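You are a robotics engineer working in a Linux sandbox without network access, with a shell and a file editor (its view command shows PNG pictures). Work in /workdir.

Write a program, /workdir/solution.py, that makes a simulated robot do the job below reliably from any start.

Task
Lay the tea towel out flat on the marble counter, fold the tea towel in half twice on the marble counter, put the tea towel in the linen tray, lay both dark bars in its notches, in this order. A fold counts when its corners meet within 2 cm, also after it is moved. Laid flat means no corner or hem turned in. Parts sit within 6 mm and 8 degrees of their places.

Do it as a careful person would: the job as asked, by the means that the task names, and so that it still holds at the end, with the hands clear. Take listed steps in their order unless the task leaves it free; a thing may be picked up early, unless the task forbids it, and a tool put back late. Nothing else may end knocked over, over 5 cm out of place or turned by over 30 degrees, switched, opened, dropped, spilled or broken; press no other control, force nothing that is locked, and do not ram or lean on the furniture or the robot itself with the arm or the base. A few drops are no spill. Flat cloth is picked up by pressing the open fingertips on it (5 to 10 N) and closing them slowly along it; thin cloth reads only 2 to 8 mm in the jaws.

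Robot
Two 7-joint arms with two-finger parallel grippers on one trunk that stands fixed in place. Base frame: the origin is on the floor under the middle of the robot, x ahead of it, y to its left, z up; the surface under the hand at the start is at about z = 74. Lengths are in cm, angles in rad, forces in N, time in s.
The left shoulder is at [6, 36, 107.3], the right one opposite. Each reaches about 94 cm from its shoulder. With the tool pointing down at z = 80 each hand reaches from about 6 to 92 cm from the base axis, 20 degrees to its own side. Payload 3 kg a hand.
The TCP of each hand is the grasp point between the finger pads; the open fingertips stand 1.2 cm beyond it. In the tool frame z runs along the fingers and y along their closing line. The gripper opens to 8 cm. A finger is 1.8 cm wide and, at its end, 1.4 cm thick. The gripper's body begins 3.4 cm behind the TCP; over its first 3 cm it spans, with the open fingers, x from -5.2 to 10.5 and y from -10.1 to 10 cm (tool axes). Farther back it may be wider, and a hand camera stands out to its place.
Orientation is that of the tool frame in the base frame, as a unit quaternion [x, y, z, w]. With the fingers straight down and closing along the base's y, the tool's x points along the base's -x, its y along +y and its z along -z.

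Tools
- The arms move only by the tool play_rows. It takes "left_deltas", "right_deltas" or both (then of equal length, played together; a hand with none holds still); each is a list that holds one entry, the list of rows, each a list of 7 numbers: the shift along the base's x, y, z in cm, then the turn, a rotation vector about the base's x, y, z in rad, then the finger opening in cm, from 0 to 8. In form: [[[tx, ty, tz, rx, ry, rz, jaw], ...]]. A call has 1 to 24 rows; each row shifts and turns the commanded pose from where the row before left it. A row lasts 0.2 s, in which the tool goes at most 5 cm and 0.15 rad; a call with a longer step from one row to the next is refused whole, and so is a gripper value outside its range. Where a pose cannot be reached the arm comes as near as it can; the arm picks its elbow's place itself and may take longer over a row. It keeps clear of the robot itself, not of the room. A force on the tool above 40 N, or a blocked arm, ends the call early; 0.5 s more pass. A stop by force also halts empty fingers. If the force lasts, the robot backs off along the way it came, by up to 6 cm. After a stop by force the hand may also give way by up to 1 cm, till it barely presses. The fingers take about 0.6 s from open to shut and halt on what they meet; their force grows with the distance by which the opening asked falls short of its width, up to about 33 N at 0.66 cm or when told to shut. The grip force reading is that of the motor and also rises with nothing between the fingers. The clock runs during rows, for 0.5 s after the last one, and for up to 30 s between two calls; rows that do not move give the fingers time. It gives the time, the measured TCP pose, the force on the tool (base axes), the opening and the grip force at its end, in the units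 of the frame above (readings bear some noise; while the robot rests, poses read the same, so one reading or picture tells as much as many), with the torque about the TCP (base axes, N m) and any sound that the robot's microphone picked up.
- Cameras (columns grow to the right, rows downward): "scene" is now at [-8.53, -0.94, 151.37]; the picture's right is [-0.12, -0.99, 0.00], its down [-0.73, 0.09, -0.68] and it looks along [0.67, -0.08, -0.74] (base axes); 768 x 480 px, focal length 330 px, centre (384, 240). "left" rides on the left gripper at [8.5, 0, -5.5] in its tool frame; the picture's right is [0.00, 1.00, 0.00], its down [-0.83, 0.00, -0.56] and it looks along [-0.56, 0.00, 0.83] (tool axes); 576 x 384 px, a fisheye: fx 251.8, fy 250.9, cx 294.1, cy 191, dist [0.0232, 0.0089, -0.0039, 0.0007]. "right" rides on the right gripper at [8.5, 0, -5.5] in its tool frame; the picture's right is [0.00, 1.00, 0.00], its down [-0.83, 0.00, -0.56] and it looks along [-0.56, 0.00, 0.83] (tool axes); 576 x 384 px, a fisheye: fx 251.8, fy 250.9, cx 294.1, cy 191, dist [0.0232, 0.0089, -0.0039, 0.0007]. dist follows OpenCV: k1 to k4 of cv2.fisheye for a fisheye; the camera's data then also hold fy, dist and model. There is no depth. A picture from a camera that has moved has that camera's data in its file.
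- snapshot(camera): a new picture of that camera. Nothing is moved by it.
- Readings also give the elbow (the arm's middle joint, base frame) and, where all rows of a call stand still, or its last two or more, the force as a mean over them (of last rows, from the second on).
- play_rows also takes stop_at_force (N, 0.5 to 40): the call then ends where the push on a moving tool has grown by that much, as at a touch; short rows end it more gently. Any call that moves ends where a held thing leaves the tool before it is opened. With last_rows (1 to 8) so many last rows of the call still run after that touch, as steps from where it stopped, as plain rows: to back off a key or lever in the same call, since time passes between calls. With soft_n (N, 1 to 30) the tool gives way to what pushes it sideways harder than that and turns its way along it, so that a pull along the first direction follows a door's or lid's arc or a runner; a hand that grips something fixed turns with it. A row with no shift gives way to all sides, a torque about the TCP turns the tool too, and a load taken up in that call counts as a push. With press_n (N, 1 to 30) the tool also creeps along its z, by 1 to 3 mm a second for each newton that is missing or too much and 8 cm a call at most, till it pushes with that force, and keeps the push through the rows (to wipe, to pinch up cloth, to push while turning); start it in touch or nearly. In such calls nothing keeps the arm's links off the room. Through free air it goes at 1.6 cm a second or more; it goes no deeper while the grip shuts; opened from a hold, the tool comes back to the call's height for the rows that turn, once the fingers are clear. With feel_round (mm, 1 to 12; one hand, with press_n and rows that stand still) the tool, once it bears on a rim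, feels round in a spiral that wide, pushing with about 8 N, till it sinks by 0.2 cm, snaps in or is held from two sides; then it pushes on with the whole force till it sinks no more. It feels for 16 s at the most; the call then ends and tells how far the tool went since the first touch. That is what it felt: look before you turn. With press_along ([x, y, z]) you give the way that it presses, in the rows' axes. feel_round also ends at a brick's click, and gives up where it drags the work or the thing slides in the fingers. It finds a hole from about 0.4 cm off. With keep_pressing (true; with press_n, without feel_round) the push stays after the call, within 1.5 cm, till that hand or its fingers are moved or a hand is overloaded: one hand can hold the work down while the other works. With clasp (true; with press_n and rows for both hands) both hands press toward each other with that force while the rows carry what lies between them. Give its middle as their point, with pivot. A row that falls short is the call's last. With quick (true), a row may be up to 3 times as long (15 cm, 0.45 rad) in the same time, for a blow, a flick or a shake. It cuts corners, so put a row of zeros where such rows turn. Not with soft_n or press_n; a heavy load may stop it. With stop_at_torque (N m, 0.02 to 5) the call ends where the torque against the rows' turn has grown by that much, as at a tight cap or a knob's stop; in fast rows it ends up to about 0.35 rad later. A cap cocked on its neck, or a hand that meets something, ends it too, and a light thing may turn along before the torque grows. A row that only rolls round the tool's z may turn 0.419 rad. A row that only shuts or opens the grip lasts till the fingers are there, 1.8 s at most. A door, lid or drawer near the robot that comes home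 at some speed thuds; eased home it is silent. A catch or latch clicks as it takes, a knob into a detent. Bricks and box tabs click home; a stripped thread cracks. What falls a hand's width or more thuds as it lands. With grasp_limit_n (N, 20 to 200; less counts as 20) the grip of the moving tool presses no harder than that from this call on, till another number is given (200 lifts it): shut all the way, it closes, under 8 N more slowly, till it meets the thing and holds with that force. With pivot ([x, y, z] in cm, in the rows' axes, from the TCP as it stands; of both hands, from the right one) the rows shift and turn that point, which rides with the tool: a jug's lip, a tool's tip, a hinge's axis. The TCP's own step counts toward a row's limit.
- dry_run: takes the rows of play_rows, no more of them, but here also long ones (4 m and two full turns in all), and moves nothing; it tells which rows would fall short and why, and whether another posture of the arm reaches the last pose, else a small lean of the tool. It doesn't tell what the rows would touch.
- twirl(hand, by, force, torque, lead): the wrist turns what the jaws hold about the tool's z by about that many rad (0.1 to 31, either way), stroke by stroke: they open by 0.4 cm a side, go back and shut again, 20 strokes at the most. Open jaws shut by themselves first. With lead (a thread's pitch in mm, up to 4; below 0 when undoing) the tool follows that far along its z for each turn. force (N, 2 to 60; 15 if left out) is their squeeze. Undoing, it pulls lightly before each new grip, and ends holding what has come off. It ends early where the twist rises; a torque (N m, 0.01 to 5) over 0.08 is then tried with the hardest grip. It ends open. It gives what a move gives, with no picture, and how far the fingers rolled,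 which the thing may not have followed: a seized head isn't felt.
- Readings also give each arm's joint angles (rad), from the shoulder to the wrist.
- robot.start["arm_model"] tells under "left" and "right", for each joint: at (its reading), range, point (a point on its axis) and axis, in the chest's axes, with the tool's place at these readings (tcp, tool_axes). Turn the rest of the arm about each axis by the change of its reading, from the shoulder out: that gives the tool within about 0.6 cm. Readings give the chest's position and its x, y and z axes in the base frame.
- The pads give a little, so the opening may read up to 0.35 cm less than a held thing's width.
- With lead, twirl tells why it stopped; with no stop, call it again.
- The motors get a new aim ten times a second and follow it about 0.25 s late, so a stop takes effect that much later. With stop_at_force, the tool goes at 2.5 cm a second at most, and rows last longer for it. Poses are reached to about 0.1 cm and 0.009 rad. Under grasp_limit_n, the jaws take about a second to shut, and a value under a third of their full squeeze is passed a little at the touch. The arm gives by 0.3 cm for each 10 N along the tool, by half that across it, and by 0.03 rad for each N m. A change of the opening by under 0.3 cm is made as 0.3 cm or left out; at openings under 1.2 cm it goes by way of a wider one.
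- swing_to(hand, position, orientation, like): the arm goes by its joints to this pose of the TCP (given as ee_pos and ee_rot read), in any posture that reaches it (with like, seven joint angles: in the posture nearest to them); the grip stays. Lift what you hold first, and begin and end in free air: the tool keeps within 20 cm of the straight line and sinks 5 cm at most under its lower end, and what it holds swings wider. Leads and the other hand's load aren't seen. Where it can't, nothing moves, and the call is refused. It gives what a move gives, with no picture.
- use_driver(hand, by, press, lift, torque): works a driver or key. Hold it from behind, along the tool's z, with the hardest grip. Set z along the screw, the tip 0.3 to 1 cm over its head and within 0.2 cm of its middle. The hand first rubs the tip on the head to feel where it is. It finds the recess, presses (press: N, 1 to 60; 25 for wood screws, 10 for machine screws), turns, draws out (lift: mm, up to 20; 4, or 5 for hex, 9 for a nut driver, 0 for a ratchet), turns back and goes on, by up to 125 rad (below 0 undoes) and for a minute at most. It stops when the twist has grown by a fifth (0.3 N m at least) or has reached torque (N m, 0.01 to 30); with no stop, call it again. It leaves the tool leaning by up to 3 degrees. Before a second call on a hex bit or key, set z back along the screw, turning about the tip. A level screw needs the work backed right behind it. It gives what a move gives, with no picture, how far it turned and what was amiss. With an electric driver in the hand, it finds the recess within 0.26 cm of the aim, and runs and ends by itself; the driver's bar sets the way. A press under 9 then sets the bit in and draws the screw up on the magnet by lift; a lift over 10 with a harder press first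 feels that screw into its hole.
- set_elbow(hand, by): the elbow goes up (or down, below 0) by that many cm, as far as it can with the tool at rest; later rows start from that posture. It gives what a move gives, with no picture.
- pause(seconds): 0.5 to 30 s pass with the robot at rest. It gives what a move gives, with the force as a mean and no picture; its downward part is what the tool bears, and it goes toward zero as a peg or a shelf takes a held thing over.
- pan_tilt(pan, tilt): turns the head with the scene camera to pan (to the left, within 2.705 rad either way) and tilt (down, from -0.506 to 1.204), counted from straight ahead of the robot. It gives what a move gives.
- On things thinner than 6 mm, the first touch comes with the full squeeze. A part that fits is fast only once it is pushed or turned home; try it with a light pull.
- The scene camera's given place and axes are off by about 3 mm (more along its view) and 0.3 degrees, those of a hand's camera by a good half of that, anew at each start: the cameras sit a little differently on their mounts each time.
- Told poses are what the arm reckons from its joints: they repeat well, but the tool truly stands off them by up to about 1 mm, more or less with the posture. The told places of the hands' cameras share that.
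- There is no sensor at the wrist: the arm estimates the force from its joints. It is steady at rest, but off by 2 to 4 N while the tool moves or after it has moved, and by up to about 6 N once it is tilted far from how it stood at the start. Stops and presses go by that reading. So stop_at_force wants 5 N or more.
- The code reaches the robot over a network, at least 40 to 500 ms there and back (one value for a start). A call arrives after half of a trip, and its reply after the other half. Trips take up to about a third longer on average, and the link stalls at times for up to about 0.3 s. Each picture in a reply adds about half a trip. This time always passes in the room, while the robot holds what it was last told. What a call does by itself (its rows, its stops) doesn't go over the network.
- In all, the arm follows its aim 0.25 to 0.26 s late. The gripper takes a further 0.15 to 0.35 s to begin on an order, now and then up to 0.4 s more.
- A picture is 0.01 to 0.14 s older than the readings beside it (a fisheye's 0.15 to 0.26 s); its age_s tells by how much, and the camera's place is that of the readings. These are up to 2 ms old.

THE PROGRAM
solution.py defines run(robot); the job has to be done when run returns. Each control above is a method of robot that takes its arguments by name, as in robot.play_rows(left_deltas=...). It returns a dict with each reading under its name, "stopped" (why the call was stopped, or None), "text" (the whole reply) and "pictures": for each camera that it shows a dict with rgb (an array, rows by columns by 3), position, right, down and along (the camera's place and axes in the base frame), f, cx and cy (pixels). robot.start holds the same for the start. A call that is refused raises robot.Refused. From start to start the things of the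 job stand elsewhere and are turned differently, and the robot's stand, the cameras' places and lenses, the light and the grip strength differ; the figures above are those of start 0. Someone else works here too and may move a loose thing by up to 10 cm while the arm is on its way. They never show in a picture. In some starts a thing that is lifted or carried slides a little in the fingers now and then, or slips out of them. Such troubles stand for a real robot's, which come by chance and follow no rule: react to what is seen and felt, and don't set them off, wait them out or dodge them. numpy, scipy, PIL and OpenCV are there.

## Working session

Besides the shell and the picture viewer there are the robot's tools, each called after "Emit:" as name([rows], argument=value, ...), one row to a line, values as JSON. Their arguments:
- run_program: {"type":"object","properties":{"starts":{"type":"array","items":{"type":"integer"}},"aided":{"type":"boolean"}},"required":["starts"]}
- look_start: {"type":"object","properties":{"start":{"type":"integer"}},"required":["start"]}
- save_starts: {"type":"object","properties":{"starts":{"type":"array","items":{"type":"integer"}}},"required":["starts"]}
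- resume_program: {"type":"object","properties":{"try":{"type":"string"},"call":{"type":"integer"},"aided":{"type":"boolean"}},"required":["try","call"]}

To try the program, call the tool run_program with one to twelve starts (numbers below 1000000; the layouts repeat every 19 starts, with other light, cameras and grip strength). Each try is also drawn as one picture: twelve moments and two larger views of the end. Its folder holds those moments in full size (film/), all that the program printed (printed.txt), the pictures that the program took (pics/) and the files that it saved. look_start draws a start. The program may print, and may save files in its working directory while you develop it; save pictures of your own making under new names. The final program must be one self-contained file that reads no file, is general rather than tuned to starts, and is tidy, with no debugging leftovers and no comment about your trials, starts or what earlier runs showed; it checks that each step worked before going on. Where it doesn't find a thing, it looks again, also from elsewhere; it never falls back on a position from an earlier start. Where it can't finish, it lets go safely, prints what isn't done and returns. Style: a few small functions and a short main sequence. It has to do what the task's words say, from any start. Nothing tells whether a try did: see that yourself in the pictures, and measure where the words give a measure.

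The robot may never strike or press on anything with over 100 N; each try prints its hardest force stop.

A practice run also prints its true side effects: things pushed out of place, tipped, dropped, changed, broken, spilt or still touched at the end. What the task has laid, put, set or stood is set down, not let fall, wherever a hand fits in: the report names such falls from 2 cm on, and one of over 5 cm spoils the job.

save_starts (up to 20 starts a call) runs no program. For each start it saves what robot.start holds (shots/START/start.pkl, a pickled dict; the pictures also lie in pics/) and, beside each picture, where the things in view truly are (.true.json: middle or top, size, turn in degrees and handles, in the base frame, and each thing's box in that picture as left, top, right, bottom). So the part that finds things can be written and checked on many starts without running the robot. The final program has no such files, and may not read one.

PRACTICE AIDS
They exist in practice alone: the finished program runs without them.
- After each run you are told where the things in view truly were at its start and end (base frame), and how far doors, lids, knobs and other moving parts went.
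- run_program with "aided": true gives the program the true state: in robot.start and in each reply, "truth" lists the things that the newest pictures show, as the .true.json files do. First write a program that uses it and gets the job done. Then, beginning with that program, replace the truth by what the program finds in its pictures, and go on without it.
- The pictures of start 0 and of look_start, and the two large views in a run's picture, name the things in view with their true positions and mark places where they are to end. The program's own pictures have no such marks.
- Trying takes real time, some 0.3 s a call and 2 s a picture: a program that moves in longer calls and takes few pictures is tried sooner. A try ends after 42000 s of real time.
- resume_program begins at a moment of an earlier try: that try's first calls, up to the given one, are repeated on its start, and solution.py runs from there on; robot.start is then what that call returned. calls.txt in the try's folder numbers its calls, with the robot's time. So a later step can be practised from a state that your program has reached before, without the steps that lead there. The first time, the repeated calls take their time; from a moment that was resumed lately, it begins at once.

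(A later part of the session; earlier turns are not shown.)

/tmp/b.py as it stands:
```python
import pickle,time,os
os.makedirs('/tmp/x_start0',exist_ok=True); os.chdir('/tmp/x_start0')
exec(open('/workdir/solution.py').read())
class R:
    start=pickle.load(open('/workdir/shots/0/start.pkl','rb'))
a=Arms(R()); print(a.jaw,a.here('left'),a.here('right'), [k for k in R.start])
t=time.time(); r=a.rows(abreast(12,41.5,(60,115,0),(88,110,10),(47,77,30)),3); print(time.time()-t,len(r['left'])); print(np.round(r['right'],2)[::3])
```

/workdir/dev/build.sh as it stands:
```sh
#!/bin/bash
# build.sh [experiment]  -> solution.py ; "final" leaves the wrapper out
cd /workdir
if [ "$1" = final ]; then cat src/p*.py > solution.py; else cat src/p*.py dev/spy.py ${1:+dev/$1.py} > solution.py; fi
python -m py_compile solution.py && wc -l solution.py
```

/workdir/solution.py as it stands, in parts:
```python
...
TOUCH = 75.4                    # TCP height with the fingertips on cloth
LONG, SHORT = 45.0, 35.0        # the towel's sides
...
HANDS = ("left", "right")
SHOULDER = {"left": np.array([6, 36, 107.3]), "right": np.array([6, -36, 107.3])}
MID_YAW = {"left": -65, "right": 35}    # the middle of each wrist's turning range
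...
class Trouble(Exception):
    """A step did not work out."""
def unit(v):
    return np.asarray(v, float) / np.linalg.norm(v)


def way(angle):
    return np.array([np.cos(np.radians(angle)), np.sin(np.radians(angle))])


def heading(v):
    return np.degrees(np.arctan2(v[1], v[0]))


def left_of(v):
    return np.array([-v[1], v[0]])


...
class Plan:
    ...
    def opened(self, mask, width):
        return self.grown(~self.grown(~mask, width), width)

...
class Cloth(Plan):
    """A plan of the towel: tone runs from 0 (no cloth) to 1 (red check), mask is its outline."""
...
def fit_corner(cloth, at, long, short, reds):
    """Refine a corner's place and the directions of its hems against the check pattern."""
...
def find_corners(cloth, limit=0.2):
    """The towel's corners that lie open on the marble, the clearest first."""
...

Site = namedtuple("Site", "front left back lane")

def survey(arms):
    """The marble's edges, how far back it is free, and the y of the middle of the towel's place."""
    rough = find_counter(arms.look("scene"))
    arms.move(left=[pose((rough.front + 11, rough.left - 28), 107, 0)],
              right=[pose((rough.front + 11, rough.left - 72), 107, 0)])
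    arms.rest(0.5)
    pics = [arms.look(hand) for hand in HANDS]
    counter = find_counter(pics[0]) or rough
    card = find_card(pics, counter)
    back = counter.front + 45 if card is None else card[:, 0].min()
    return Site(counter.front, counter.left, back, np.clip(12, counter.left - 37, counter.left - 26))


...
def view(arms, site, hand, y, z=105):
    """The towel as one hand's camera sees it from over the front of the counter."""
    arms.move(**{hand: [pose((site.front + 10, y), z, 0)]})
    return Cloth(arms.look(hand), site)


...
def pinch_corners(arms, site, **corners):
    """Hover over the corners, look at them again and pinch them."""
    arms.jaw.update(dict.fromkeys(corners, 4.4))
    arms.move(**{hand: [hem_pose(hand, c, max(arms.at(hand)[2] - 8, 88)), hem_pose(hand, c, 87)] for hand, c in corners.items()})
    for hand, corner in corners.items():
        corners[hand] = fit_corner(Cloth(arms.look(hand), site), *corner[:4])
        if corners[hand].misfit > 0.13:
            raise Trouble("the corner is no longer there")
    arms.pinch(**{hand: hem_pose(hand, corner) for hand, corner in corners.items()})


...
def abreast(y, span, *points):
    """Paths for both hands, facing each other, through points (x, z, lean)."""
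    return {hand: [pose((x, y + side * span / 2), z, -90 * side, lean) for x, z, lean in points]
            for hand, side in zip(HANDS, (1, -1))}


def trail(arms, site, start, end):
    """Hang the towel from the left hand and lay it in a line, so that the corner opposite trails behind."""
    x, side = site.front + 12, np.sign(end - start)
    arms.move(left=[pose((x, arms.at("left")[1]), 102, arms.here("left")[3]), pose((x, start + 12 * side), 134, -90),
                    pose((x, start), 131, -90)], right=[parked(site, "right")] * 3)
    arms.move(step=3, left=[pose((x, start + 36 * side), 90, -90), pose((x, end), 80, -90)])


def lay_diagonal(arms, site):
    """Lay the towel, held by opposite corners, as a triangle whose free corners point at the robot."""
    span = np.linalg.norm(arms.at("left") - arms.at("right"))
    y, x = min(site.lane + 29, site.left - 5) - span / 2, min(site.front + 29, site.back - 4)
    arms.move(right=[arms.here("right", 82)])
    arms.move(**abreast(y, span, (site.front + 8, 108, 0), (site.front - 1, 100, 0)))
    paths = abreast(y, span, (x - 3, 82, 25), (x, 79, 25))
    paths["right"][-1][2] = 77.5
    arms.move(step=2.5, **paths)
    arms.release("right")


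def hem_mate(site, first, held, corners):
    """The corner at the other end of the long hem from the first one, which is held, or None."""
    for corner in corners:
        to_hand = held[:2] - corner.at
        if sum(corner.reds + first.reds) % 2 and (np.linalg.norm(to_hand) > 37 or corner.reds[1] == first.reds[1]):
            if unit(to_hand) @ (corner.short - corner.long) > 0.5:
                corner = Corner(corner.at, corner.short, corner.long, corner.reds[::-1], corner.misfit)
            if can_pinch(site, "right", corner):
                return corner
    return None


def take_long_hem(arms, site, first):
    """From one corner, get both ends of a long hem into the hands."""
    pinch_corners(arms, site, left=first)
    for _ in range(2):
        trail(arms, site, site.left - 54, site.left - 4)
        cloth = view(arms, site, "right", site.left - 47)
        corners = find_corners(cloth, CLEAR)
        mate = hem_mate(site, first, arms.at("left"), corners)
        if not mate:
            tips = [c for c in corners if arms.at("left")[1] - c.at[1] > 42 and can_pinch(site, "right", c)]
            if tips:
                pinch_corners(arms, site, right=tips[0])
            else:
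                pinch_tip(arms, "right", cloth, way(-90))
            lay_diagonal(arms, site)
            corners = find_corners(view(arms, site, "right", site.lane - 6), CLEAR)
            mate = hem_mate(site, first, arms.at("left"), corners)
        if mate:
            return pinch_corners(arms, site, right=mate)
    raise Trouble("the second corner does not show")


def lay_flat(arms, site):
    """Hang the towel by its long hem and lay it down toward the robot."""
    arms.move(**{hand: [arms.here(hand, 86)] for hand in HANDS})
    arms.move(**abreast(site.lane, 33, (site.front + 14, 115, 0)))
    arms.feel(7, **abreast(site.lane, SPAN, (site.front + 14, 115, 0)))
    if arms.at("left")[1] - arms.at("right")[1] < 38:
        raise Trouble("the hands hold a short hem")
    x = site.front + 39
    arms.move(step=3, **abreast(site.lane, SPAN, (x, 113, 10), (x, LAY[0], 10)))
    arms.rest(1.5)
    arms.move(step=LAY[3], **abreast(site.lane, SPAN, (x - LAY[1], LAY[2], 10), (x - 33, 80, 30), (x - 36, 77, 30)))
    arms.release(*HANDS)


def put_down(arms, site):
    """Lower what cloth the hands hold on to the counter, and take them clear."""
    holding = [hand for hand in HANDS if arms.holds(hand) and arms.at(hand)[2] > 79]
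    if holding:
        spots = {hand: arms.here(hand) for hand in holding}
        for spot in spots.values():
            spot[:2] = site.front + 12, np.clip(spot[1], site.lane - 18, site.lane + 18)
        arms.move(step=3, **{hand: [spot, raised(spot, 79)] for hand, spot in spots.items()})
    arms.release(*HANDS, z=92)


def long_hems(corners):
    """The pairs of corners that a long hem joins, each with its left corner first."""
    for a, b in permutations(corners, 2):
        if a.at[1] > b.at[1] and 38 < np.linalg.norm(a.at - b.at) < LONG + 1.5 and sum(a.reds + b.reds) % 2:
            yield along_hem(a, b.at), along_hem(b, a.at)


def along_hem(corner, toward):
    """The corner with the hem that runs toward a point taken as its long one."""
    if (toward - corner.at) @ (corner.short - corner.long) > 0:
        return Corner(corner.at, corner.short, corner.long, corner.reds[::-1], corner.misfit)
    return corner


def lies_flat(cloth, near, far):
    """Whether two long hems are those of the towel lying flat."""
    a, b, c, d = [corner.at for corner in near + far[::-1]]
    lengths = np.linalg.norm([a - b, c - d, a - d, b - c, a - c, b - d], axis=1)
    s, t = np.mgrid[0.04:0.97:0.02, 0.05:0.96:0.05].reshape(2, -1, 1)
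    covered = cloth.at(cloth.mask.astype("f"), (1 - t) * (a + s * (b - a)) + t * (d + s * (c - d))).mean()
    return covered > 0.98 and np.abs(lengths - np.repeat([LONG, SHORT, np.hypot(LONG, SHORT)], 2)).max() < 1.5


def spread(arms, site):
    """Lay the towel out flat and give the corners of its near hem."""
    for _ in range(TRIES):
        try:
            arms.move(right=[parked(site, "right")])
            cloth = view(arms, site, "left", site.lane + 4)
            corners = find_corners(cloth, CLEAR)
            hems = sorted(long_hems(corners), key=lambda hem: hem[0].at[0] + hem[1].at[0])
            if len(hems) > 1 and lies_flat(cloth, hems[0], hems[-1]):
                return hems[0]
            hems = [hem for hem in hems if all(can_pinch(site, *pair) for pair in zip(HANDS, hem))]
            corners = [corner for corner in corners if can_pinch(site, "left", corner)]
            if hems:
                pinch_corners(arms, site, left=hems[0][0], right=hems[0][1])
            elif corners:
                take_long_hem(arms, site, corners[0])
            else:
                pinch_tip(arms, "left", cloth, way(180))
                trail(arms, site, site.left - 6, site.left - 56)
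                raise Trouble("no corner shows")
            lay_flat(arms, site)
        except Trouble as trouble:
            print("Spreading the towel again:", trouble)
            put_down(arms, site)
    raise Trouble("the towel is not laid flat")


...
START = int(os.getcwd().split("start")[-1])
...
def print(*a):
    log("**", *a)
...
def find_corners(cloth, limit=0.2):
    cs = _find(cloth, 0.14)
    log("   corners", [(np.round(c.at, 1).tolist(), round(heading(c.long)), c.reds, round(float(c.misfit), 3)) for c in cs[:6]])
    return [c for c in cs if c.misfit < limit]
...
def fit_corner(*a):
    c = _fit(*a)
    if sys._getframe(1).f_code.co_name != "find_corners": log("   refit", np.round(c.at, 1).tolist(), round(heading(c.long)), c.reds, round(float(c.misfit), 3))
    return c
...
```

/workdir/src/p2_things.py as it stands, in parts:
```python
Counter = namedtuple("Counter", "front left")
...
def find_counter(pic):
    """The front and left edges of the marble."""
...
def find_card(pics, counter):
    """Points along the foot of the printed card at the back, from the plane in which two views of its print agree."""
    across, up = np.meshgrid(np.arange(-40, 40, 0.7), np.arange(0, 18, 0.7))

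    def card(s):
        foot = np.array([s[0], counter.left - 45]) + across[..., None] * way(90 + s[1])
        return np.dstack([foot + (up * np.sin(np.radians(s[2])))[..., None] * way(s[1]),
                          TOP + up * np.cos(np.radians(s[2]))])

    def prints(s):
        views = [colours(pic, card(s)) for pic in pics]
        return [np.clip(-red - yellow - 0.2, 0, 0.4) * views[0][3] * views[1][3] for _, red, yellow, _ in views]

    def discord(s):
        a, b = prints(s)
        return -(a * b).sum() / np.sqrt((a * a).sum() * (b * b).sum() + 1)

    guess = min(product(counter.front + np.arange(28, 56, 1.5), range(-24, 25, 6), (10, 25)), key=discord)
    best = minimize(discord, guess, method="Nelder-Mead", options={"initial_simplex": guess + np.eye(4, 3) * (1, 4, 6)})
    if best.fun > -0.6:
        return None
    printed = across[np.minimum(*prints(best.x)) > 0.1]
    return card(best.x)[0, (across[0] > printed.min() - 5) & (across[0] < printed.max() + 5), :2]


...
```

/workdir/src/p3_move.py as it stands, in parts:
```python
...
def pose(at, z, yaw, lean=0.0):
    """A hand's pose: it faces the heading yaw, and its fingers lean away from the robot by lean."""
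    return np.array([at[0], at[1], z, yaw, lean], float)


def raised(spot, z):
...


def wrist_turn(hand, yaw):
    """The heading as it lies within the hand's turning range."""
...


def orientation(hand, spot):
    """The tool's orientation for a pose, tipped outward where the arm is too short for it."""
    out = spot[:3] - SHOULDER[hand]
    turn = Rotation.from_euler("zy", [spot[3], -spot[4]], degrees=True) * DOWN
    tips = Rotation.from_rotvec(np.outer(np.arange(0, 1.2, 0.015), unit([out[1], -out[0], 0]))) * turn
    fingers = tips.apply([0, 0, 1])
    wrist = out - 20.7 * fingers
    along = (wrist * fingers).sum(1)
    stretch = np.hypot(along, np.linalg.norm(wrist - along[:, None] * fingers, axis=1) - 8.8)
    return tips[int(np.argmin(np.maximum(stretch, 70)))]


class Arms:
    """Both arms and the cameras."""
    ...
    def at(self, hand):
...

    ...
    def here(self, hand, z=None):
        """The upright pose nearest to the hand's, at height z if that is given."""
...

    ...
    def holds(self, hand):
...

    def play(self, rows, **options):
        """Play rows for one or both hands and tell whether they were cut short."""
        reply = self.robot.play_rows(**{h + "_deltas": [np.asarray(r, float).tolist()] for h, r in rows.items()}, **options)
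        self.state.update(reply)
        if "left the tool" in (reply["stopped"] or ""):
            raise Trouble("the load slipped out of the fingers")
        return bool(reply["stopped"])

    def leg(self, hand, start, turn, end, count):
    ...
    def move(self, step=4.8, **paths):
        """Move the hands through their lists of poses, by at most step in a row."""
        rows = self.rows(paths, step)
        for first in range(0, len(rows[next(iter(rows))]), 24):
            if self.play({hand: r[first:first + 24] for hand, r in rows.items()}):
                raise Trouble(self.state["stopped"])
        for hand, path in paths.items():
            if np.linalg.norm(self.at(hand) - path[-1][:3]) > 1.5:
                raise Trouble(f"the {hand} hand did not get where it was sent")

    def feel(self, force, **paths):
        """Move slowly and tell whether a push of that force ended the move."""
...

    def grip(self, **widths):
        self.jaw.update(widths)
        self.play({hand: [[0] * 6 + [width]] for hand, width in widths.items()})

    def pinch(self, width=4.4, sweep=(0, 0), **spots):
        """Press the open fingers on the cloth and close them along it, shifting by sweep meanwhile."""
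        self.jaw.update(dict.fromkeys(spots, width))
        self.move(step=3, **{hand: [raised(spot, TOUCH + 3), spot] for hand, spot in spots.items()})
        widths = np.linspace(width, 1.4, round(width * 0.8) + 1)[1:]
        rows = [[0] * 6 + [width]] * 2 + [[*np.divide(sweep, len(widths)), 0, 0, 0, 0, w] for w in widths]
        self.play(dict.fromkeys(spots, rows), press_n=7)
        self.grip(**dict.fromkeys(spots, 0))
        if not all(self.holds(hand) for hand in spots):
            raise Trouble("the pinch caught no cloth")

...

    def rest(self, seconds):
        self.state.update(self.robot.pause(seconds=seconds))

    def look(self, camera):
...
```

View /workdir/v/a.png

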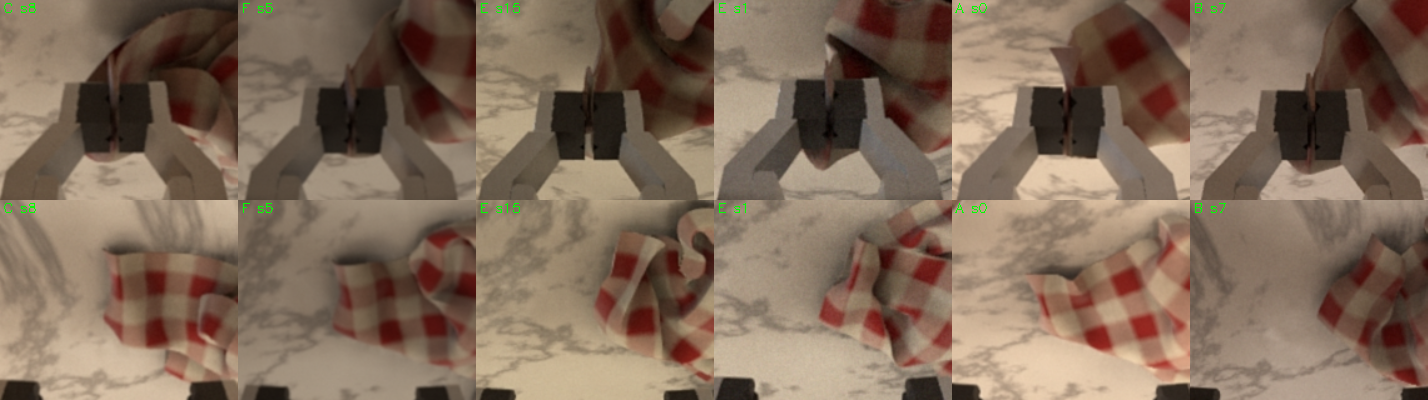

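```bash
cd /workdir; python - <<'E'
p='src/p3_move.py'; s=open(p).read()
s=s.replace('''        if "left the tool" in (reply["stopped"] or ""):
            raise Trouble("the load slipped out of the fingers")
        return bool(reply["stopped"])
''','''        return bool(reply["stopped"])
''')
s=s.replace('''                raise Trouble(self.state["stopped"])''','''                raise Trouble(self.state["stopped"].split(";")[0])''')
old=s[s.index('    def pinch(self'):s.index('    def rest(self')]
s=s.replace(old,'''    def pinch(self, depth, **edges):
        """Press one finger on the cloth, depth inside an edge, and sweep the edge up against it with the other."""
        width, down, close = depth + 1.9, {}, {}
        widths = np.linspace(width, 0, round(width / 0.7) + 1)[1:]
        self.jaw.update(dict.fromkeys(edges, width))
        self.move(**{hand: [over(hand, edge._replace(at=edge.at + (depth - width / 2) * edge.inward), TOUCH + 3.1)]
                     for hand, edge in edges.items()})
        for hand, edge in edges.items():
            down[hand] = [[0, 0, -drop, *left_of(edge.inward) * -0.017, 0, width] for drop in (1.4, 1.0)]
            close[hand] = [[0] * 6 + [width]] * 4 + [[*edge.inward * widths[-2] / 2, 0, 0, 0, 0, w] for w in widths]
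        self.play(down)
        if self.play(close, press_n=7):
            self.grip(0, *edges)
        self.jaw.update(dict.fromkeys(edges, 0))
        if not all(self.holds(hand) for hand in edges):
            raise Trouble("the pinch caught no cloth")

    def release(self, width, *hands, z=86):
        self.grip(width, *hands)
        self.move(**{hand: [self.here(hand, max(z, self.at(hand)[2]))] for hand in hands})

    def slip_off(self, onward, *hands):
        """Loosen the fingers and draw them off the hem, so that it runs out flat behind them."""
        self.grip(1.3, *hands)
        self.play(dict.fromkeys(hands, [[*np.multiply(onward, 0.9), 0, 0, 0, 0, 1.3]] * 5))
        self.release(4, *hands)

''')
s=s.replace('''    def grip(self, **widths):
        self.jaw.update(widths)
        self.play({hand: [[0] * 6 + [width]] for hand, width in widths.items()})
''','''    def grip(self, width, *hands):
        self.jaw.update(dict.fromkeys(hands, width))
        self.play(dict.fromkeys(hands, [[0] * 6 + [width]]))
''')
s=s.replace('''def orientation(hand, spot):''','''Edge = namedtuple("Edge", "at along inward")


def over(hand, edge, z):
    """The pose over a point of an edge, with the jaws across it."""
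    return pose(edge.at, z, wrist_turn(hand, heading(edge.along)))


def orientation(hand, spot):''')
open(p,'w').write(s)
E
cat > src/p4_towel.py <<'E'


# ---------------------------------------------------------------- spreading the towel

Site = namedtuple("Site", "front left back lane")


def survey(arms):
    """The marble's edges, how far back it is free, and the y of the middle of the towel's place."""
    rough = find_counter(arms.look("scene"))
    arms.move(left=[pose((rough.front + 11, rough.left - 28), 107, 0)],
              right=[pose((rough.front + 11, rough.left - 72), 107, 0)])
    arms.rest(0.5)
    pics = [arms.look(hand) for hand in HANDS]
    fronts = [seen.front for seen in map(find_counter, pics) if seen and abs(seen.front - rough.front - 1.5) < 2.5]
    counter = Counter(max(fronts, default=rough.front + 1.5), rough.left)
    lane, card = np.clip(12, counter.left - 37, counter.left - 26), find_card(pics, counter)
    back = min([counter.front + 45] + [x for x, y in card if y > lane - 24])
    return Site(*counter, back, lane)


def parked(site, hand):
    return pose((site.front + 8, site.lane + {"left": 26, "right": -42}[hand]), 104, 0)


def view(arms, site, hand, y, z=105):
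    """The towel as one hand's camera sees it from over the front of the counter."""
    arms.move(**{hand: [pose((site.front + 10, y), z, 0)]})
    return Cloth(arms.look(hand), site)


def long_edge(corner):
    """The point of the long hem that is pinched to hold a corner."""
    across = left_of(corner.long)
    return Edge(corner.at + INSET * corner.long, corner.long, across * np.sign(across @ corner.short))


def along_hem(corner, toward, margin=0.0):
    """The corner with the hem that runs toward a point taken as its long one."""
    if unit(toward[:2] - corner.at) @ (corner.short - corner.long) > margin:
        return corner._replace(long=corner.short, short=corner.long, reds=corner.reds[::-1])
    return corner


def can_pinch(site, hand, corner):
    spot = over(hand, long_edge(corner), TOUCH)
    return (np.linalg.norm(spot[:2] - SHOULDER[hand][:2]) < 78 and abs(spot[3] - MID_YAW[hand]) < 155
            and site.front + 0.3 < spot[0] < site.back - 9)


def pinch_corners(arms, site, **corners):
    """Hover over the corners, look at them again and pinch them."""
    arms.jaw.update(dict.fromkeys(corners, 6))
    arms.move(**{hand: [over(hand, long_edge(corner), z) for z in (max(arms.at(hand)[2] - 8, 88), 87)]
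                 for hand, corner in corners.items()})
    for hand, corner in corners.items():
        again = fit_corner(Cloth(arms.look(hand), site), *corner[:4])
        if again.misfit > 0.2:
            raise Trouble("the corner is no longer there")
        corners[hand] = again if again.misfit < CLEAR else corner
    arms.pinch(HEM_DEPTH, **{hand: long_edge(corner) for hand, corner in corners.items()})


def pinch_tip(arms, hand, cloth, inward):
    """Take a deep pinch of the cloth's end, from the side opposite to inward."""
    points = cloth.points(cloth.opened(cloth.mask, 2.5))
    depth = points @ inward - (points @ inward).min()
    edge = Edge(points[np.abs(depth - 3) < 1].mean(0) - 3 * inward, -left_of(inward), inward)
    arms.move(**{hand: [over(hand, edge, 88)]})
    arms.pinch(5.5, **{hand: edge})


def abreast(y, span, *points):
    """Paths for both hands, facing each other, through points (x, z, lean)."""
    return {hand: [pose((x, y + side * span / 2), z, -90 * side, lean) for x, z, lean in points]
            for hand, side in zip(HANDS, (1, -1))}


def trail(arms, site, start, end):
    """Hang the towel from the left hand and lay it in a line, so that the corner opposite trails behind."""
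    x, side = site.front + 13, np.sign(end - start)
    arms.move(left=[pose((x, arms.at("left")[1]), 104, arms.here("left")[3]), pose((x, start + 14 * side), 138, -90),
                    pose((x, start), 138, -90)], right=[parked(site, "right")] * 3)
    arms.rest(1)
    arms.move(step=3.5, left=[pose((x, start + 12 * side), 128, -90), pose((x, end), 83, -90)])


def lay_diagonal(arms, site):
    """Lay the towel, held by opposite corners, as a triangle whose free corners point at the robot."""
    span = np.linalg.norm(arms.at("left") - arms.at("right"))
    y, x = min(site.lane + 29, site.left - 5) - span / 2, min(site.front + 30, site.back - 4)
    arms.move(right=[arms.here("right", 82)])
    arms.move(**abreast(y, span, (site.front + 8, 108, 0), (site.front - 1, 102, 0)))
    paths = abreast(y, span, (x - 3, 82, 25), (x, 79, 25))
    paths["right"][-1][2] = 77.5
    arms.move(step=2.5, **paths)
    arms.release(4, "right")


def hem_mate(site, first, held, corners):
    """The corner at the other end of the long hem from the first one, which is held, or None."""
    for corner in corners:
        distance, corner = np.linalg.norm(held[:2] - corner.at), along_hem(corner, held, 0.5)
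        if (sum(corner.reds + first.reds) % 2 and (distance > 37 or corner.reds[1] == first.reds[1])
                and 25 < distance < LONG and can_pinch(site, "right", corner)):
            return corner
    return None


def take_long_hem(arms, site, first):
    """From one corner, get both ends of a long hem into the hands."""
    pinch_corners(arms, site, left=first)
    for _ in range(3):
        trail(arms, site, site.left - 57, site.left - 4)
        cloth = view(arms, site, "right", site.left - 47)
        corners = find_corners(cloth, CLEAR)
        mate = hem_mate(site, first, arms.at("left"), corners)
        if not mate:
            tips = [c for c in corners if arms.at("left")[1] - c.at[1] > 44 and can_pinch(site, "right", c)]
            if tips:
                pinch_corners(arms, site, right=tips[0])
            else:
                pinch_tip(arms, "right", cloth, way(90))
            lay_diagonal(arms, site)
            corners = find_corners(view(arms, site, "right", site.lane - 6), CLEAR)
            mate = hem_mate(site, first, arms.at("left"), corners)
        if mate:
            return pinch_corners(arms, site, right=mate)
    raise Trouble("the second corner does not show")


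def lay_flat(arms, site):
    """Hang the towel by its long hem and lay it down toward the robot."""
    arms.move(**{hand: [arms.here(hand, 86)] for hand in HANDS})
    arms.move(**abreast(site.lane, 33, (site.front + 14, 115, 0)))
    arms.feel(7, **abreast(site.lane, SPAN, (site.front + 14, 115, 0)))
    if arms.at("left")[1] - arms.at("right")[1] < 38:
        raise Trouble("the hands hold a short hem")
    x = site.front + 39
    arms.move(step=3, **abreast(site.lane, SPAN, (x, 113, 10), (x, 110.5, 10)))
    arms.rest(1.5)
    arms.move(step=3.5, **abreast(site.lane, SPAN, (x - 8, 105.5, 10), (x - 33, 79.5, LAY[1]), (x - 35, *LAY)))
    arms.slip_off(way(180), *HANDS)


def put_down(arms, site):
    """Lower what cloth the hands hold on to the counter, and take them clear."""
    spots = {hand: arms.here(hand) for hand in HANDS if arms.holds(hand) and arms.at(hand)[2] > 79}
    for spot in spots.values():
        spot[:2] = site.front + 14, np.clip(spot[1], site.lane - 18, site.lane + 18)
    if spots:
        arms.move(step=3, **{hand: [spot, raised(spot, 79)] for hand, spot in spots.items()})
    arms.release(4, *HANDS, z=92)


def long_hems(corners):
    """The pairs of corners that a long hem joins, each with its left corner first."""
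    for a, b in permutations(corners, 2):
        if a.at[1] > b.at[1] and 38 < np.linalg.norm(a.at - b.at) < LONG + 1.5 and sum(a.reds + b.reds) % 2:
            yield along_hem(a, b.at), along_hem(b, a.at)


def lies_flat(cloth, near, far):
    """Whether two long hems are those of the towel lying flat."""
    a, b, c, d = [corner.at for corner in near + far[::-1]]
    lengths = np.linalg.norm([a - b, c - d, a - d, b - c, a - c, b - d], axis=1)
    s, t = np.mgrid[0.04:0.97:0.02, 0.05:0.96:0.05].reshape(2, -1, 1)
    covered = cloth.at(cloth.mask.astype("f"), (1 - t) * (a + s * (b - a)) + t * (d + s * (c - d))).mean()
    return covered > 0.98 and np.abs(lengths - np.repeat([LONG, SHORT, np.hypot(LONG, SHORT)], 2)).max() < 1.5


def spread(arms, site):
    """Lay the towel out flat and give the corners of its near hem."""
    for _ in range(TRIES):
        try:
            arms.move(right=[parked(site, "right")])
            cloth = view(arms, site, "left", site.lane + 4)
            corners = find_corners(cloth, CLEAR + 0.02)
            hems = sorted(long_hems(corners), key=lambda hem: hem[0].at[0] + hem[1].at[0])
            if len(hems) > 1 and lies_flat(cloth, hems[0], hems[-1]):
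                return hems[0]
            hems = [hem for hem in hems if all(can_pinch(site, *pair) for pair in zip(HANDS, hem))]
            corners = [corner for corner in corners if can_pinch(site, "left", corner)]
            if hems:
                pinch_corners(arms, site, left=hems[0][0], right=hems[0][1])
            elif corners:
                take_long_hem(arms, site, corners[0])
            else:
                pinch_tip(arms, "left", cloth, way(0))
                trail(arms, site, site.left - 5, site.left - 56)
                raise Trouble("no corner shows")
            lay_flat(arms, site)
        except Trouble as trouble:
            print("Spreading the towel again:", trouble)
            put_down(arms, site)
    raise Trouble("the towel is not laid flat")
E
cat > src/p5_fold.py <<'E'


# ---------------------------------------------------------------- folding

def fold_once(arms, site, near):
    """Fold the near hem on to the far one."""
    pinch_corners(arms, site, left=near[0], right=near[1])
    y, x = (arms.at("left")[1] + arms.at("right")[1]) / 2, site.front + 4
    arms.move(step=2.5, **abreast(y, SPAN, (x - 1, 82, 0), (x, 96, 0)))
    arms.rest(0.5)
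    far = {}
    for hand in HANDS:
        expected = arms.at(hand)[:2] + (17, 0)
        seen = [c for c in find_corners(Cloth(arms.look(hand), site), CLEAR) if np.linalg.norm(c.at - expected) < 7]
        if not seen:
            raise Trouble("the far hem does not show")
        far[hand] = seen[0].at
    along = unit(far["right"] - far["left"])
    print("far", far)
    arms.move(step=2, **{hand: [pose(far[hand] + side * INSET * along - short * left_of(along), z, heading(side * along), lean)
                                for short, z, lean in FOLD1] for hand, side in zip(HANDS, (1, -1))})
    for hand in HANDS: arms.look(hand)
    if SLIP: arms.slip_off(left_of(along), *HANDS)
    else: arms.release(4, *HANDS)
    return far["left"], far["right"]


def fold_again(arms, site, left, right):
    """Fold the left end on to the right one."""
    arms.move(right=[parked(site, "right")])
    view(arms, site, "left", site.lane - 8, 98)
    view(arms, site, "left", site.lane + 14, 98)
    along = unit(right - left)
    start, end = [corner - SHORT / 4 * left_of(along) for corner in (left, right)]
    edge = Edge(start, left_of(along), along)
    yaw = heading(edge.along)
    arms.move(left=[over("left", edge, 90)])
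    arms.pinch(HEM_DEPTH + 0.3, left=edge)
    arms.move(step=2.5, left=[pose(start + 4 * along, 82, yaw), pose(start + 12 * along, 91, yaw)]
              + [pose(end - short * along, z, yaw) for short, z in FOLD2])
    arms.look("left")
    if SLIP: arms.slip_off(along, "left")
    else: arms.release(4, "left")
    view(arms, site, "left", site.lane - 11, 98)
E
python - <<'E'
p='/workdir/src/p2_things.py'; s=open(p).read()
s=s.replace('''    if best.fun > -0.6:
        return None
''','''    if best.fun > -0.6:
        return []
''')
open(p,'w').write(s)
E
cat > dev/x1.py <<'E'
CLEAR, SPAN, TRIES, INSET, HEM_DEPTH = 0.10, 41.2, 3, 1.7, 2.7
LAY = [(76.2, 0), (77, 20)][START % 2]
SLIP = START % 3 > 0
FOLD1 = [(13.5, 90.5, 0), (6.5, 83.5, 0), (2.4, 76.4, 0)] if SLIP else [(13.5, 90.5, -10), (6.5, 83.5, -20), (2.2, 76.6, -20)]
FOLD2 = [(22, 94.5), (8, 83), (2.6, 76.8)]
def trial(robot):
    arms = Arms(robot)
    site = survey(arms); print(np.round(site, 1), LAY, SLIP)
    near = spread(arms, site); print("FLAT")
    fold_again(arms, site, *fold_once(arms, site, near))
E
dev/build.sh x1; python /tmp/b.py | head -2 | cut -c1-80; python -m pyflakes solution.py 2>/dev/null | head
```

```text
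747 solution.py
```

Emit:
run_program(starts=[0,1,2,3,5,7,9,10,13,15], aided=true)

```text
start 0: the program ran to its end; ended at 186 s after 87 calls; force stops 0; side effects: none; picture: runs/016_start0/film.png
truly, at the start (base frame, cm): tea towel middle [66.6, 24.0, 76.1], its own corners [[51.0, 19.4, 74.1], [65.8, 16.9, 74.1], [74.7, 32.6, 74.1], [68.4, 25.5, 81.4]], 22% lying open; marble counter top [75.0, -9.0, 74.0], turned 90.0 degrees; linen tray top [73.5, -47.0, 74.8], turned -90.0 degrees; dark bar middle [51.5, -42.7, 74.8], turned -93.0 degrees; dark bar middle [56.5, -46.5, 74.8], turned -92.0 degrees; wing nut middle [55.0, 47.5, 75.2], turned -120.0 degrees; thick washer middle [66.5, 48.5, 74.4], turned -90.0 degrees; pusher block middle [74.0, 47.5, 75.8], turned -90.0 degrees; linen tray middle [73.5, -47.0, 76.3], turned -90.0 degrees; wing nut middle [59.5, 54.5, 75.2], turned -70.0 degrees
truly, at the end (base frame, cm): tea towel middle [66.2, 17.6, 75.0], its own corners [[58.1, 29.2, 74.8], [75.8, 2.5, 74.1], [48.9, 4.3, 74.1], [65.5, 36.6, 74.1]], 41% lying open; marble counter top [75.0, -9.0, 74.0], turned 90.0 degrees; linen tray top [73.5, -47.0, 74.8], turned -90.0 degrees; dark bar middle [51.5, -42.7, 74.8], turned -93.0 degrees; dark bar middle [56.5, -46.5, 74.8], turned -92.0 degrees; wing nut middle [55.0, 47.5, 75.2], turned -120.0 degrees; thick washer middle [66.5, 48.5, 74.4], turned -90.0 degrees; pusher block middle [74.0, 47.5, 75.8], turned -90.0 degrees; wing nut middle [59.5, 54.5, 75.2], turned -70.0 degrees; thick washer middle [67.5, 55.0, 74.4], turned -90.0 degrees; follower disc middle [78.0, 55.0, 75.8], turned -90.0 degrees; press bar middle [53.5, 70.0, 74.9], turned -88.0 degrees
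truly, parts that move: blue mailer left inner wall turns from 90 (shut) to 0 (open) degrees: -0 at the start, -0 to -0 on the way, -0 at the end; blue mailer left front ear turns from 90 (shut) to 0 (open) degrees: -0 at the start, -0 to -0 on the way, -0 at the end

start 1: the program ran to its end; ended at 72 s after 36 calls; force stops 1, the hardest at 57 N; side effects: none; picture: runs/016_start1/film.png
truly, at the start (base frame, cm): tea towel middle [62.6, 39.8, 76.1], its own corners [[47.0, 38.2, 74.1], [60.8, 33.1, 74.1], [70.7, 47.9, 74.1], [62.8, 39.2, 79.0]], 21% lying open; marble counter top [64.9, 1.0, 74.0], turned 90.0 degrees; linen tray top [63.5, -37.0, 74.8], turned -90.0 degrees; dark bar middle [41.1, -30.4, 74.8], turned -88.0 degrees; dark bar middle [45.8, -35.5, 74.8], turned -91.0 degrees; linen tray middle [63.5, -37.0, 76.3], turned -90.0 degrees; mailer leaflet middle [78.6, 12.8, 88.7], turned -93.0 degrees; pusher block middle [64.0, 57.5, 75.8], turned -90.0 degrees; thick washer middle [56.5, 58.5, 74.4], turned -90.0 degrees; hopper lid middle [70.5, -58.3, 74.7], turned -90.0 degrees; wing nut middle [45.0, 57.5, 75.2], turned -120.0 degrees
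truly, at the end (base frame, cm): tea towel middle [48.6, 12.7, 74.9], its own corners [[38.7, 37.0, 74.2], [58.3, 5.5, 74.1], [45.1, -7.9, 75.3], [62.1, 20.1, 74.2]], 39% lying open; marble counter top [64.9, 1.0, 74.0], turned 90.0 degrees; dark bar middle [41.1, -30.4, 74.8], turned -88.0 degrees; dark bar middle [45.8, -35.5, 74.8], turned -91.0 degrees; wing nut middle [45.0, 57.5, 75.2], turned -120.0 degrees; thick washer middle [56.5, 58.5, 74.4], turned -90.0 degrees; wing nut middle [49.5, 64.5, 75.2], turned -70.0 degrees; pusher block middle [64.0, 57.5, 75.8], turned -90.0 degrees; thick washer middle [57.5, 65.0, 74.4], turned -90.0 degrees
truly, parts that move: blue mailer left inner wall turns from 90 (shut) to 0 (open) degrees: -0 at the start, -0 to -0 on the way, -0 at the end; blue mailer left outer wall turns from 90 (shut) to 0 (open) degrees: -0 at the start, -0 to -0 on the way, -0 at the end; blue mailer front wall turns from 90 (shut) to 0 (open) degrees: 0 at the start, 0 to 0 on the way, 0 at the end; blue mailer left front ear turns from 90 (shut) to 0 (open) degrees: -0 at the start, -0 to -0 on the way, -0 at the end

start 2: the program ran to its end; ended at 109 s after 56 calls; force stops 0; side effects: none; picture: runs/016_start2/film.png
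truly, at the start (base frame, cm): tea towel middle [63.0, 27.7, 75.9], its own corners [[47.2, 24.6, 74.1], [60.1, 20.1, 74.1], [71.7, 35.6, 74.1], [67.3, 35.6, 74.7]], 21% lying open; marble counter top [69.9, -4.0, 74.0], turned 90.0 degrees; linen tray top [68.5, -42.0, 74.8], turned -90.0 degrees; dark bar middle [45.6, -32.2, 74.8], turned -95.0 degrees; dark bar middle [50.4, -37.3, 74.8], turned -91.0 degrees; linen tray middle [68.5, -42.0, 76.3], turned -90.0 degrees; wing nut middle [50.0, 52.5, 75.2], turned -120.0 degrees
truly, at the end (base frame, cm): tea towel middle [56.7, 30.5, 75.2], its own corners [[45.2, 29.6, 74.1], [66.4, 29.9, 74.1], [79.4, 37.4, 74.1], [57.2, 32.6, 74.1]], 27% lying open; marble counter top [69.9, -4.0, 74.0], turned 90.0 degrees; linen tray top [68.5, -42.0, 74.8], turned -90.0 degrees; dark bar middle [45.6, -32.2, 74.8], turned -95.0 degrees; dark bar middle [50.4, -37.3, 74.8], turned -91.0 degrees; wing nut middle [50.0, 52.5, 75.2], turned -120.0 degrees; thick washer middle [61.5, 53.5, 74.4], turned -90.0 degrees; wing nut middle [54.5, 59.5, 75.2], turned -70.0 degrees; pusher block middle [69.0, 52.5, 75.8], turned -90.0 degrees; thick washer middle [62.5, 60.0, 74.4], turned -90.0 degrees; follower disc middle [73.0, 60.0, 75.8], turned -90.0 degrees; linen tray middle [68.5, -42.0, 76.3], turned -90.0 degrees; press bar middle [48.5, 75.0, 74.9], turned -88.0 degrees
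truly, parts that move: blue mailer left front ear turns from 90 (shut) to 0 (open) degrees: -0 at the start, -0 to -0 on the way, -0 at the end; blue mailer front wall turns from 90 (shut) to 0 (open) degrees: 0 at the start, 0 to 0 on the way, 0 at the end; blue mailer right front ear turns from 90 (shut) to 0 (open) degrees: -0 at the start, -0 to -0 on the way, -0 at the end

start 3: the program ran to its end; ended at 84 s after 46 calls; force stops 0; side effects: none; picture: runs/016_start3/film.png
truly, at the start (base frame, cm): tea towel middle [62.3, 28.4, 76.2], its own corners [[47.6, 22.1, 74.1], [62.6, 21.6, 74.1], [68.8, 38.5, 74.1], [63.6, 25.6, 79.7]], 22% lying open; marble counter top [70.0, -9.0, 74.0], turned 90.0 degrees; linen tray top [68.5, -47.0, 74.8], turned -90.0 degrees; dark bar middle [43.6, -43.6, 74.8], turned -92.0 degrees; dark bar middle [49.4, -45.6, 74.8], turned -79.0 degrees; linen tray middle [68.5, -47.0, 76.3], turned -90.0 degrees
truly, at the end (base frame, cm): tea towel middle [57.0, 14.4, 75.4], its own corners [[54.7, 32.5, 78.8], [52.3, 0.6, 74.1], [60.2, -0.8, 74.1], [58.7, 15.5, 74.1]], 25% lying open; marble counter top [70.0, -9.0, 74.0], turned 90.0 degrees; linen tray top [68.5, -47.0, 74.8], turned -90.0 degrees; dark bar middle [43.6, -43.6, 74.8], turned -92.0 degrees; dark bar middle [49.4, -45.6, 74.8], turned -79.0 degrees; mailer leaflet middle [87.4, -3.2, 88.7], turned -86.0 degrees; linen tray middle [68.5, -47.0, 76.3], turned -90.0 degrees

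start 5: the program ran to its end; ended at 184 s after 81 calls; force stops 0; side effects: none; picture: runs/016_start5/film.png
truly, at the start (base frame, cm): tea towel middle [70.6, 23.6, 76.0], its own corners [[55.2, 24.0, 74.1], [67.8, 17.2, 74.1], [82.7, 29.5, 74.1], [75.1, 29.5, 75.4]], 21% lying open; marble counter top [75.0, -9.0, 74.0], turned 90.0 degrees; linen tray top [73.5, -47.0, 74.8], turned -90.0 degrees; dark bar middle [50.3, -46.6, 74.8], turned -90.0 degrees; dark bar middle [55.4, -50.1, 74.8], turned 94.0 degrees; mailer leaflet middle [93.9, 4.0, 88.7], turned -86.0 degrees; linen tray middle [73.5, -47.0, 76.3], turned -90.0 degrees; wing nut middle [55.0, 47.5, 75.2], turned -120.0 degrees
truly, at the end (base frame, cm): tea towel middle [55.1, 11.0, 74.6], its own corners [[45.7, 29.2, 74.1], [59.8, -7.1, 74.1], [58.8, -15.3, 74.1], [72.1, 27.7, 75.2]], 58% lying open; marble counter top [75.0, -9.0, 74.0], turned 90.0 degrees; linen tray top [73.5, -47.0, 74.8], turned -90.0 degrees; dark bar middle [50.3, -46.6, 74.8], turned -90.0 degrees; dark bar middle [55.4, -50.1, 74.8], turned 94.0 degrees; wing nut middle [55.0, 47.5, 75.2], turned -120.0 degrees; thick washer middle [66.5, 48.5, 74.4], turned -90.0 degrees; pusher block middle [74.0, 47.5, 75.8], turned -90.0 degrees; press bar middle [53.5, 70.0, 74.9], turned -88.0 degrees
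truly, parts that move: blue mailer left front ear turns from 90 (shut) to 0 (open) degrees: -0 at the start, -0 to -0 on the way, -0 at the end; blue mailer left outer wall turns from 90 (shut) to 0 (open) degrees: -0 at the start, -0 to -0 on the way, -0 at the end; blue mailer front wall turns from 90 (shut) to 0 (open) degrees: -0 at the start, -0 to -0 on the way, -0 at the end; blue mailer right front ear turns from 90 (shut) to 0 (open) degrees: -0 at the start, -0 to -0 on the way, -0 at the end; blue mailer right outer wall turns from 90 (shut) to 0 (open) degrees: -0 at the start, -0 to -0 on the way, -0 at the end

start 7: the program ran to its end; ended at 87 s after 47 calls; force stops 0; side effects: none; picture: runs/016_start7/film.png
truly, at the start (base frame, cm): tea towel middle [57.1, 19.9, 76.0], its own corners [[41.4, 24.2, 74.1], [53.5, 14.0, 74.1], [69.8, 21.6, 74.1], [62.9, 31.0, 74.1]], 24% lying open; marble counter top [60.0, -14.0, 74.0], turned 90.0 degrees; linen tray top [58.5, -52.0, 74.8], turned -90.0 degrees; dark bar middle [34.4, -50.7, 74.8], turned -100.0 degrees; dark bar middle [40.2, -51.5, 74.8], turned -90.0 degrees; linen tray middle [58.5, -52.0, 76.3], turned -90.0 degrees
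truly, at the end (base frame, cm): tea towel middle [50.4, 10.2, 74.1], its own corners [[33.2, 32.9, 74.2], [33.4, -11.0, 74.1], [68.3, -12.4, 74.1], [66.3, 31.8, 74.1]], 97% lying open; marble counter top [60.0, -14.0, 74.0], turned 90.0 degrees; dark bar middle [34.4, -50.7, 74.8], turned -100.0 degrees; dark bar middle [40.2, -51.5, 74.8], turned -90.0 degrees; wing nut middle [40.0, 42.5, 75.2], turned -120.0 degrees; thick washer middle [51.5, 43.5, 74.4], turned -90.0 degrees; pusher block middle [59.0, 42.5, 75.8], turned -90.0 degrees; follower disc middle [63.0, 50.0, 75.8], turned -90.0 degrees; press base middle [55.0, 66.0, 81.6], turned -90.0 degrees
truly, parts that move: blue mailer front wall turns from 90 (shut) to 0 (open) degrees: 0 at the start, 0 to 0 on the way, 0 at the end; blue mailer left front ear turns from 90 (shut) to 0 (open) degrees: -0 at the start, -0 to -0 on the way, -0 at the end

start 9: the program ran to its end; ended at 52 s after 35 calls; force stops 0; side effects: none; picture: runs/016_start9/film.png
truly, at the start (base frame, cm): tea towel middle [51.8, 35.2, 76.2], its own corners [[35.4, 32.4, 74.1], [49.0, 28.6, 74.1], [62.5, 42.7, 74.1], [57.3, 38.6, 77.5]], 21% lying open; marble counter top [64.9, 1.0, 74.0], turned 90.0 degrees; linen tray top [63.5, -37.0, 74.8], turned -90.0 degrees; dark bar middle [39.1, -29.6, 74.8], turned -92.0 degrees; dark bar middle [45.3, -44.2, 74.8], turned -96.0 degrees; linen tray middle [63.5, -37.0, 76.3], turned -90.0 degrees; mailer leaflet middle [77.1, 3.1, 88.7], turned -77.0 degrees; hopper lid middle [70.5, -58.3, 74.7], turned -90.0 degrees; copper hopper middle [60.5, -62.8, 76.3], turned -90.0 degrees; grounds drawer middle [46.4, -62.8, 76.3], turned -90.0 degrees
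truly, at the end (base frame, cm): tea towel middle [51.9, 35.3, 76.1], its own corners [[35.1, 31.2, 74.1], [49.0, 28.6, 74.1], [62.5, 42.7, 74.1], [57.6, 38.6, 77.3]], 22% lying open; marble counter top [64.9, 1.0, 74.0], turned 90.0 degrees; linen tray top [63.5, -37.0, 74.8], turned -90.0 degrees; dark bar middle [39.1, -29.6, 74.8], turned -92.0 degrees; dark bar middle [45.3, -44.2, 74.8], turned -96.0 degrees; wing nut middle [45.0, 57.5, 75.2], turned -120.0 degrees; linen tray middle [63.5, -37.0, 76.3], turned -90.0 degrees; thick washer middle [56.5, 58.5, 74.4], turned -90.0 degrees; wing nut middle [49.5, 64.5, 75.2], turned -70.0 degrees; pusher block middle [64.0, 57.5, 75.8], turned -90.0 degrees

start 10: the program ran to its end; ended at 162 s after 84 calls; force stops 0; side effects: none; picture: runs/016_start10/film.png
truly, at the start (base frame, cm): tea towel middle [63.5, 40.9, 75.9], its own corners [[47.8, 39.8, 74.1], [59.5, 34.5, 74.1], [73.6, 47.8, 74.1], [64.0, 48.0, 74.3]], 23% lying open; marble counter top [74.9, 1.0, 74.0], turned 90.0 degrees; linen tray top [73.5, -37.0, 74.8], turned -90.0 degrees; dark bar middle [47.9, -31.1, 74.8], turned -93.0 degrees; dark bar middle [55.3, -25.4, 74.8], turned 82.0 degrees; linen tray middle [73.5, -37.0, 76.3], turned -90.0 degrees; mailer leaflet middle [92.6, 14.0, 88.7], turned -85.0 degrees
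truly, at the end (base frame, cm): tea towel middle [62.0, 13.0, 74.3], its own corners [[65.6, 36.0, 74.8], [70.3, -7.8, 76.8], [73.0, -8.3, 74.1], [66.6, 36.0, 74.2]], 47% lying open; marble counter top [74.9, 1.0, 74.0], turned 90.0 degrees; linen tray top [73.5, -37.0, 74.8], turned -90.0 degrees; dark bar middle [47.9, -31.1, 74.8], turned -93.0 degrees; dark bar middle [55.3, -25.4, 74.8], turned 82.0 degrees; wing nut middle [55.0, 57.5, 75.2], turned -120.0 degrees; thick washer middle [66.5, 58.5, 74.4], turned -90.0 degrees; pusher block middle [74.0, 57.5, 75.8], turned -90.0 degrees; wing nut middle [59.5, 64.5, 75.2], turned -70.0 degrees; thick washer middle [67.5, 65.0, 74.4], turned -90.0 degrees; linen tray middle [73.5, -37.0, 76.3], turned -90.0 degrees; mailer leaflet middle [92.6, 14.0, 88.7], turned -85.0 degrees; follower disc middle [78.0, 65.0, 75.8], turned -90.0 degrees
truly, parts that move: blue mailer front wall turns from 90 (shut) to 0 (open) degrees: 0 at the start, 0 to 0 on the way, 0 at the end; blue mailer right front ear turns from 90 (shut) to 0 (open) degrees: -0 at the start, -0 to -0 on the way, -0 at the end; blue mailer right outer wall turns from 90 (shut) to 0 (open) degrees: -0 at the start, -0 to -0 on the way, -0 at the end; blue mailer right inner wall turns from 90 (shut) to 0 (open) degrees: -0 at the start, -0 to -0 on the way, -0 at the end

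start 13: the program ran to its end; ended at 284 s after 116 calls; force stops 1, the hardest at 57 N; side effects: tea towel is still touched; picture: runs/016_start13/film.png
truly, at the start (base frame, cm): tea towel middle [67.9, 36.0, 76.0], its own corners [[52.7, 33.6, 74.1], [67.1, 29.3, 74.1], [78.0, 43.3, 74.1], [72.1, 41.9, 76.0]], 21% lying open; marble counter top [79.9, 1.0, 74.0], turned 90.0 degrees; linen tray top [78.5, -37.0, 74.8], turned -90.0 degrees; dark bar middle [55.4, -30.2, 74.8], turned -90.0 degrees; dark bar middle [60.0, -37.9, 74.8], turned -91.0 degrees; linen tray middle [78.5, -37.0, 76.3], turned -90.0 degrees; wing nut middle [60.0, 57.5, 75.2], turned -120.0 degrees
truly, at the end (base frame, cm): tea towel middle [60.3, 14.5, 81.9], its own corners [[73.3, 36.8, 74.1], [71.8, -6.8, 75.2], [54.2, -6.8, 96.0], [54.2, 35.0, 94.5]], 57% lying open; marble counter top [79.9, 1.0, 74.0], turned 90.0 degrees; linen tray top [78.5, -37.0, 74.8], turned -90.0 degrees; dark bar middle [55.4, -30.2, 74.8], turned -90.0 degrees; dark bar middle [60.0, -37.9, 74.8], turned -91.0 degrees; wing nut middle [60.0, 57.5, 75.2], turned -120.0 degrees; thick washer middle [71.5, 58.5, 74.4], turned -90.0 degrees; wing nut middle [64.5, 64.5, 75.2], turned -70.0 degrees; pusher block middle [79.0, 57.5, 75.8], turned -90.0 degrees; thick washer middle [72.5, 65.0, 74.4], turned -90.0 degrees; linen tray middle [78.5, -37.0, 76.3], turned -90.0 degrees
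truly, parts that move: blue mailer left front ear turns from 90 (shut) to 0 (open) degrees: -0 at the start, -0 to -0 on the way, -0 at the end; blue mailer front wall turns from 90 (shut) to 0 (open) degrees: 0 at the start, 0 to 0 on the way, 0 at the end

start 15: the program ran to its end; ended at 145 s after 62 calls; force stops 2, the hardest at 82 N; side effects: none; picture: runs/016_start15/film.png
truly, at the start (base frame, cm): tea towel middle [73.4, 42.6, 76.2], its own corners [[57.6, 40.1, 74.1], [70.2, 35.9, 74.1], [83.6, 50.1, 74.1], [77.6, 47.2, 78.1]], 21% lying open; marble counter top [79.9, 6.0, 74.0], turned 90.0 degrees; linen tray top [78.5, -32.0, 74.8], turned -90.0 degrees; dark bar middle [55.4, -19.7, 74.8], turned -96.0 degrees; dark bar middle [61.2, -32.0, 74.8], turned -91.0 degrees; linen tray middle [78.5, -32.0, 76.3], turned -90.0 degrees; grounds drawer middle [61.4, -57.8, 76.3], turned -90.0 degrees; wing nut middle [60.0, 62.5, 75.2], turned -120.0 degrees
truly, at the end (base frame, cm): tea towel middle [73.1, 24.9, 74.9], its own corners [[52.9, 37.1, 74.1], [85.6, 13.7, 74.1], [75.6, 20.1, 74.4], [61.4, 36.9, 75.7]], 44% lying open; marble counter top [79.9, 6.0, 74.0], turned 90.0 degrees; linen tray top [78.5, -32.0, 74.8], turned -90.0 degrees; dark bar middle [55.4, -19.7, 74.8], turned -96.0 degrees; dark bar middle [61.2, -32.0, 74.8], turned -91.0 degrees; wing nut middle [60.0, 62.5, 75.2], turned -120.0 degrees; thick washer middle [71.5, 63.5, 74.4], turned -90.0 degrees; pusher block middle [79.0, 62.5, 75.8], turned -90.0 degrees; linen tray middle [78.5, -32.0, 76.3], turned -90.0 degrees; wing nut middle [64.5, 69.5, 75.2], turned -70.0 degrees; thick washer middle [72.5, 70.0, 74.4], turned -90.0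 degrees; follower disc middle [83.0, 70.0, 75.8], turned -90.0 degrees
truly, parts that move: blue mailer left inner wall turns from 90 (shut) to 0 (open) degrees: -0 at the start, -0 to -0 on the way, -0 at the end; blue mailer left outer wall turns from 90 (shut) to 0 (open) degrees: -0 at the start, -0 to -0 on the way, -0 at the end; blue mailer left front ear turns from 90 (shut) to 0 (open) degrees: -0 at the start, -0 to -0 on the way, -0 at the end; blue mailer right outer wall turns from 90 (shut) to 0 (open) degrees: -0 at the start, -0 to -0 on the way, -0 at the end; blue mailer front wall turns from 90 (shut) to 0 (open) degrees: 0 at the start, 0 to 0 on the way, 0 at the end
```

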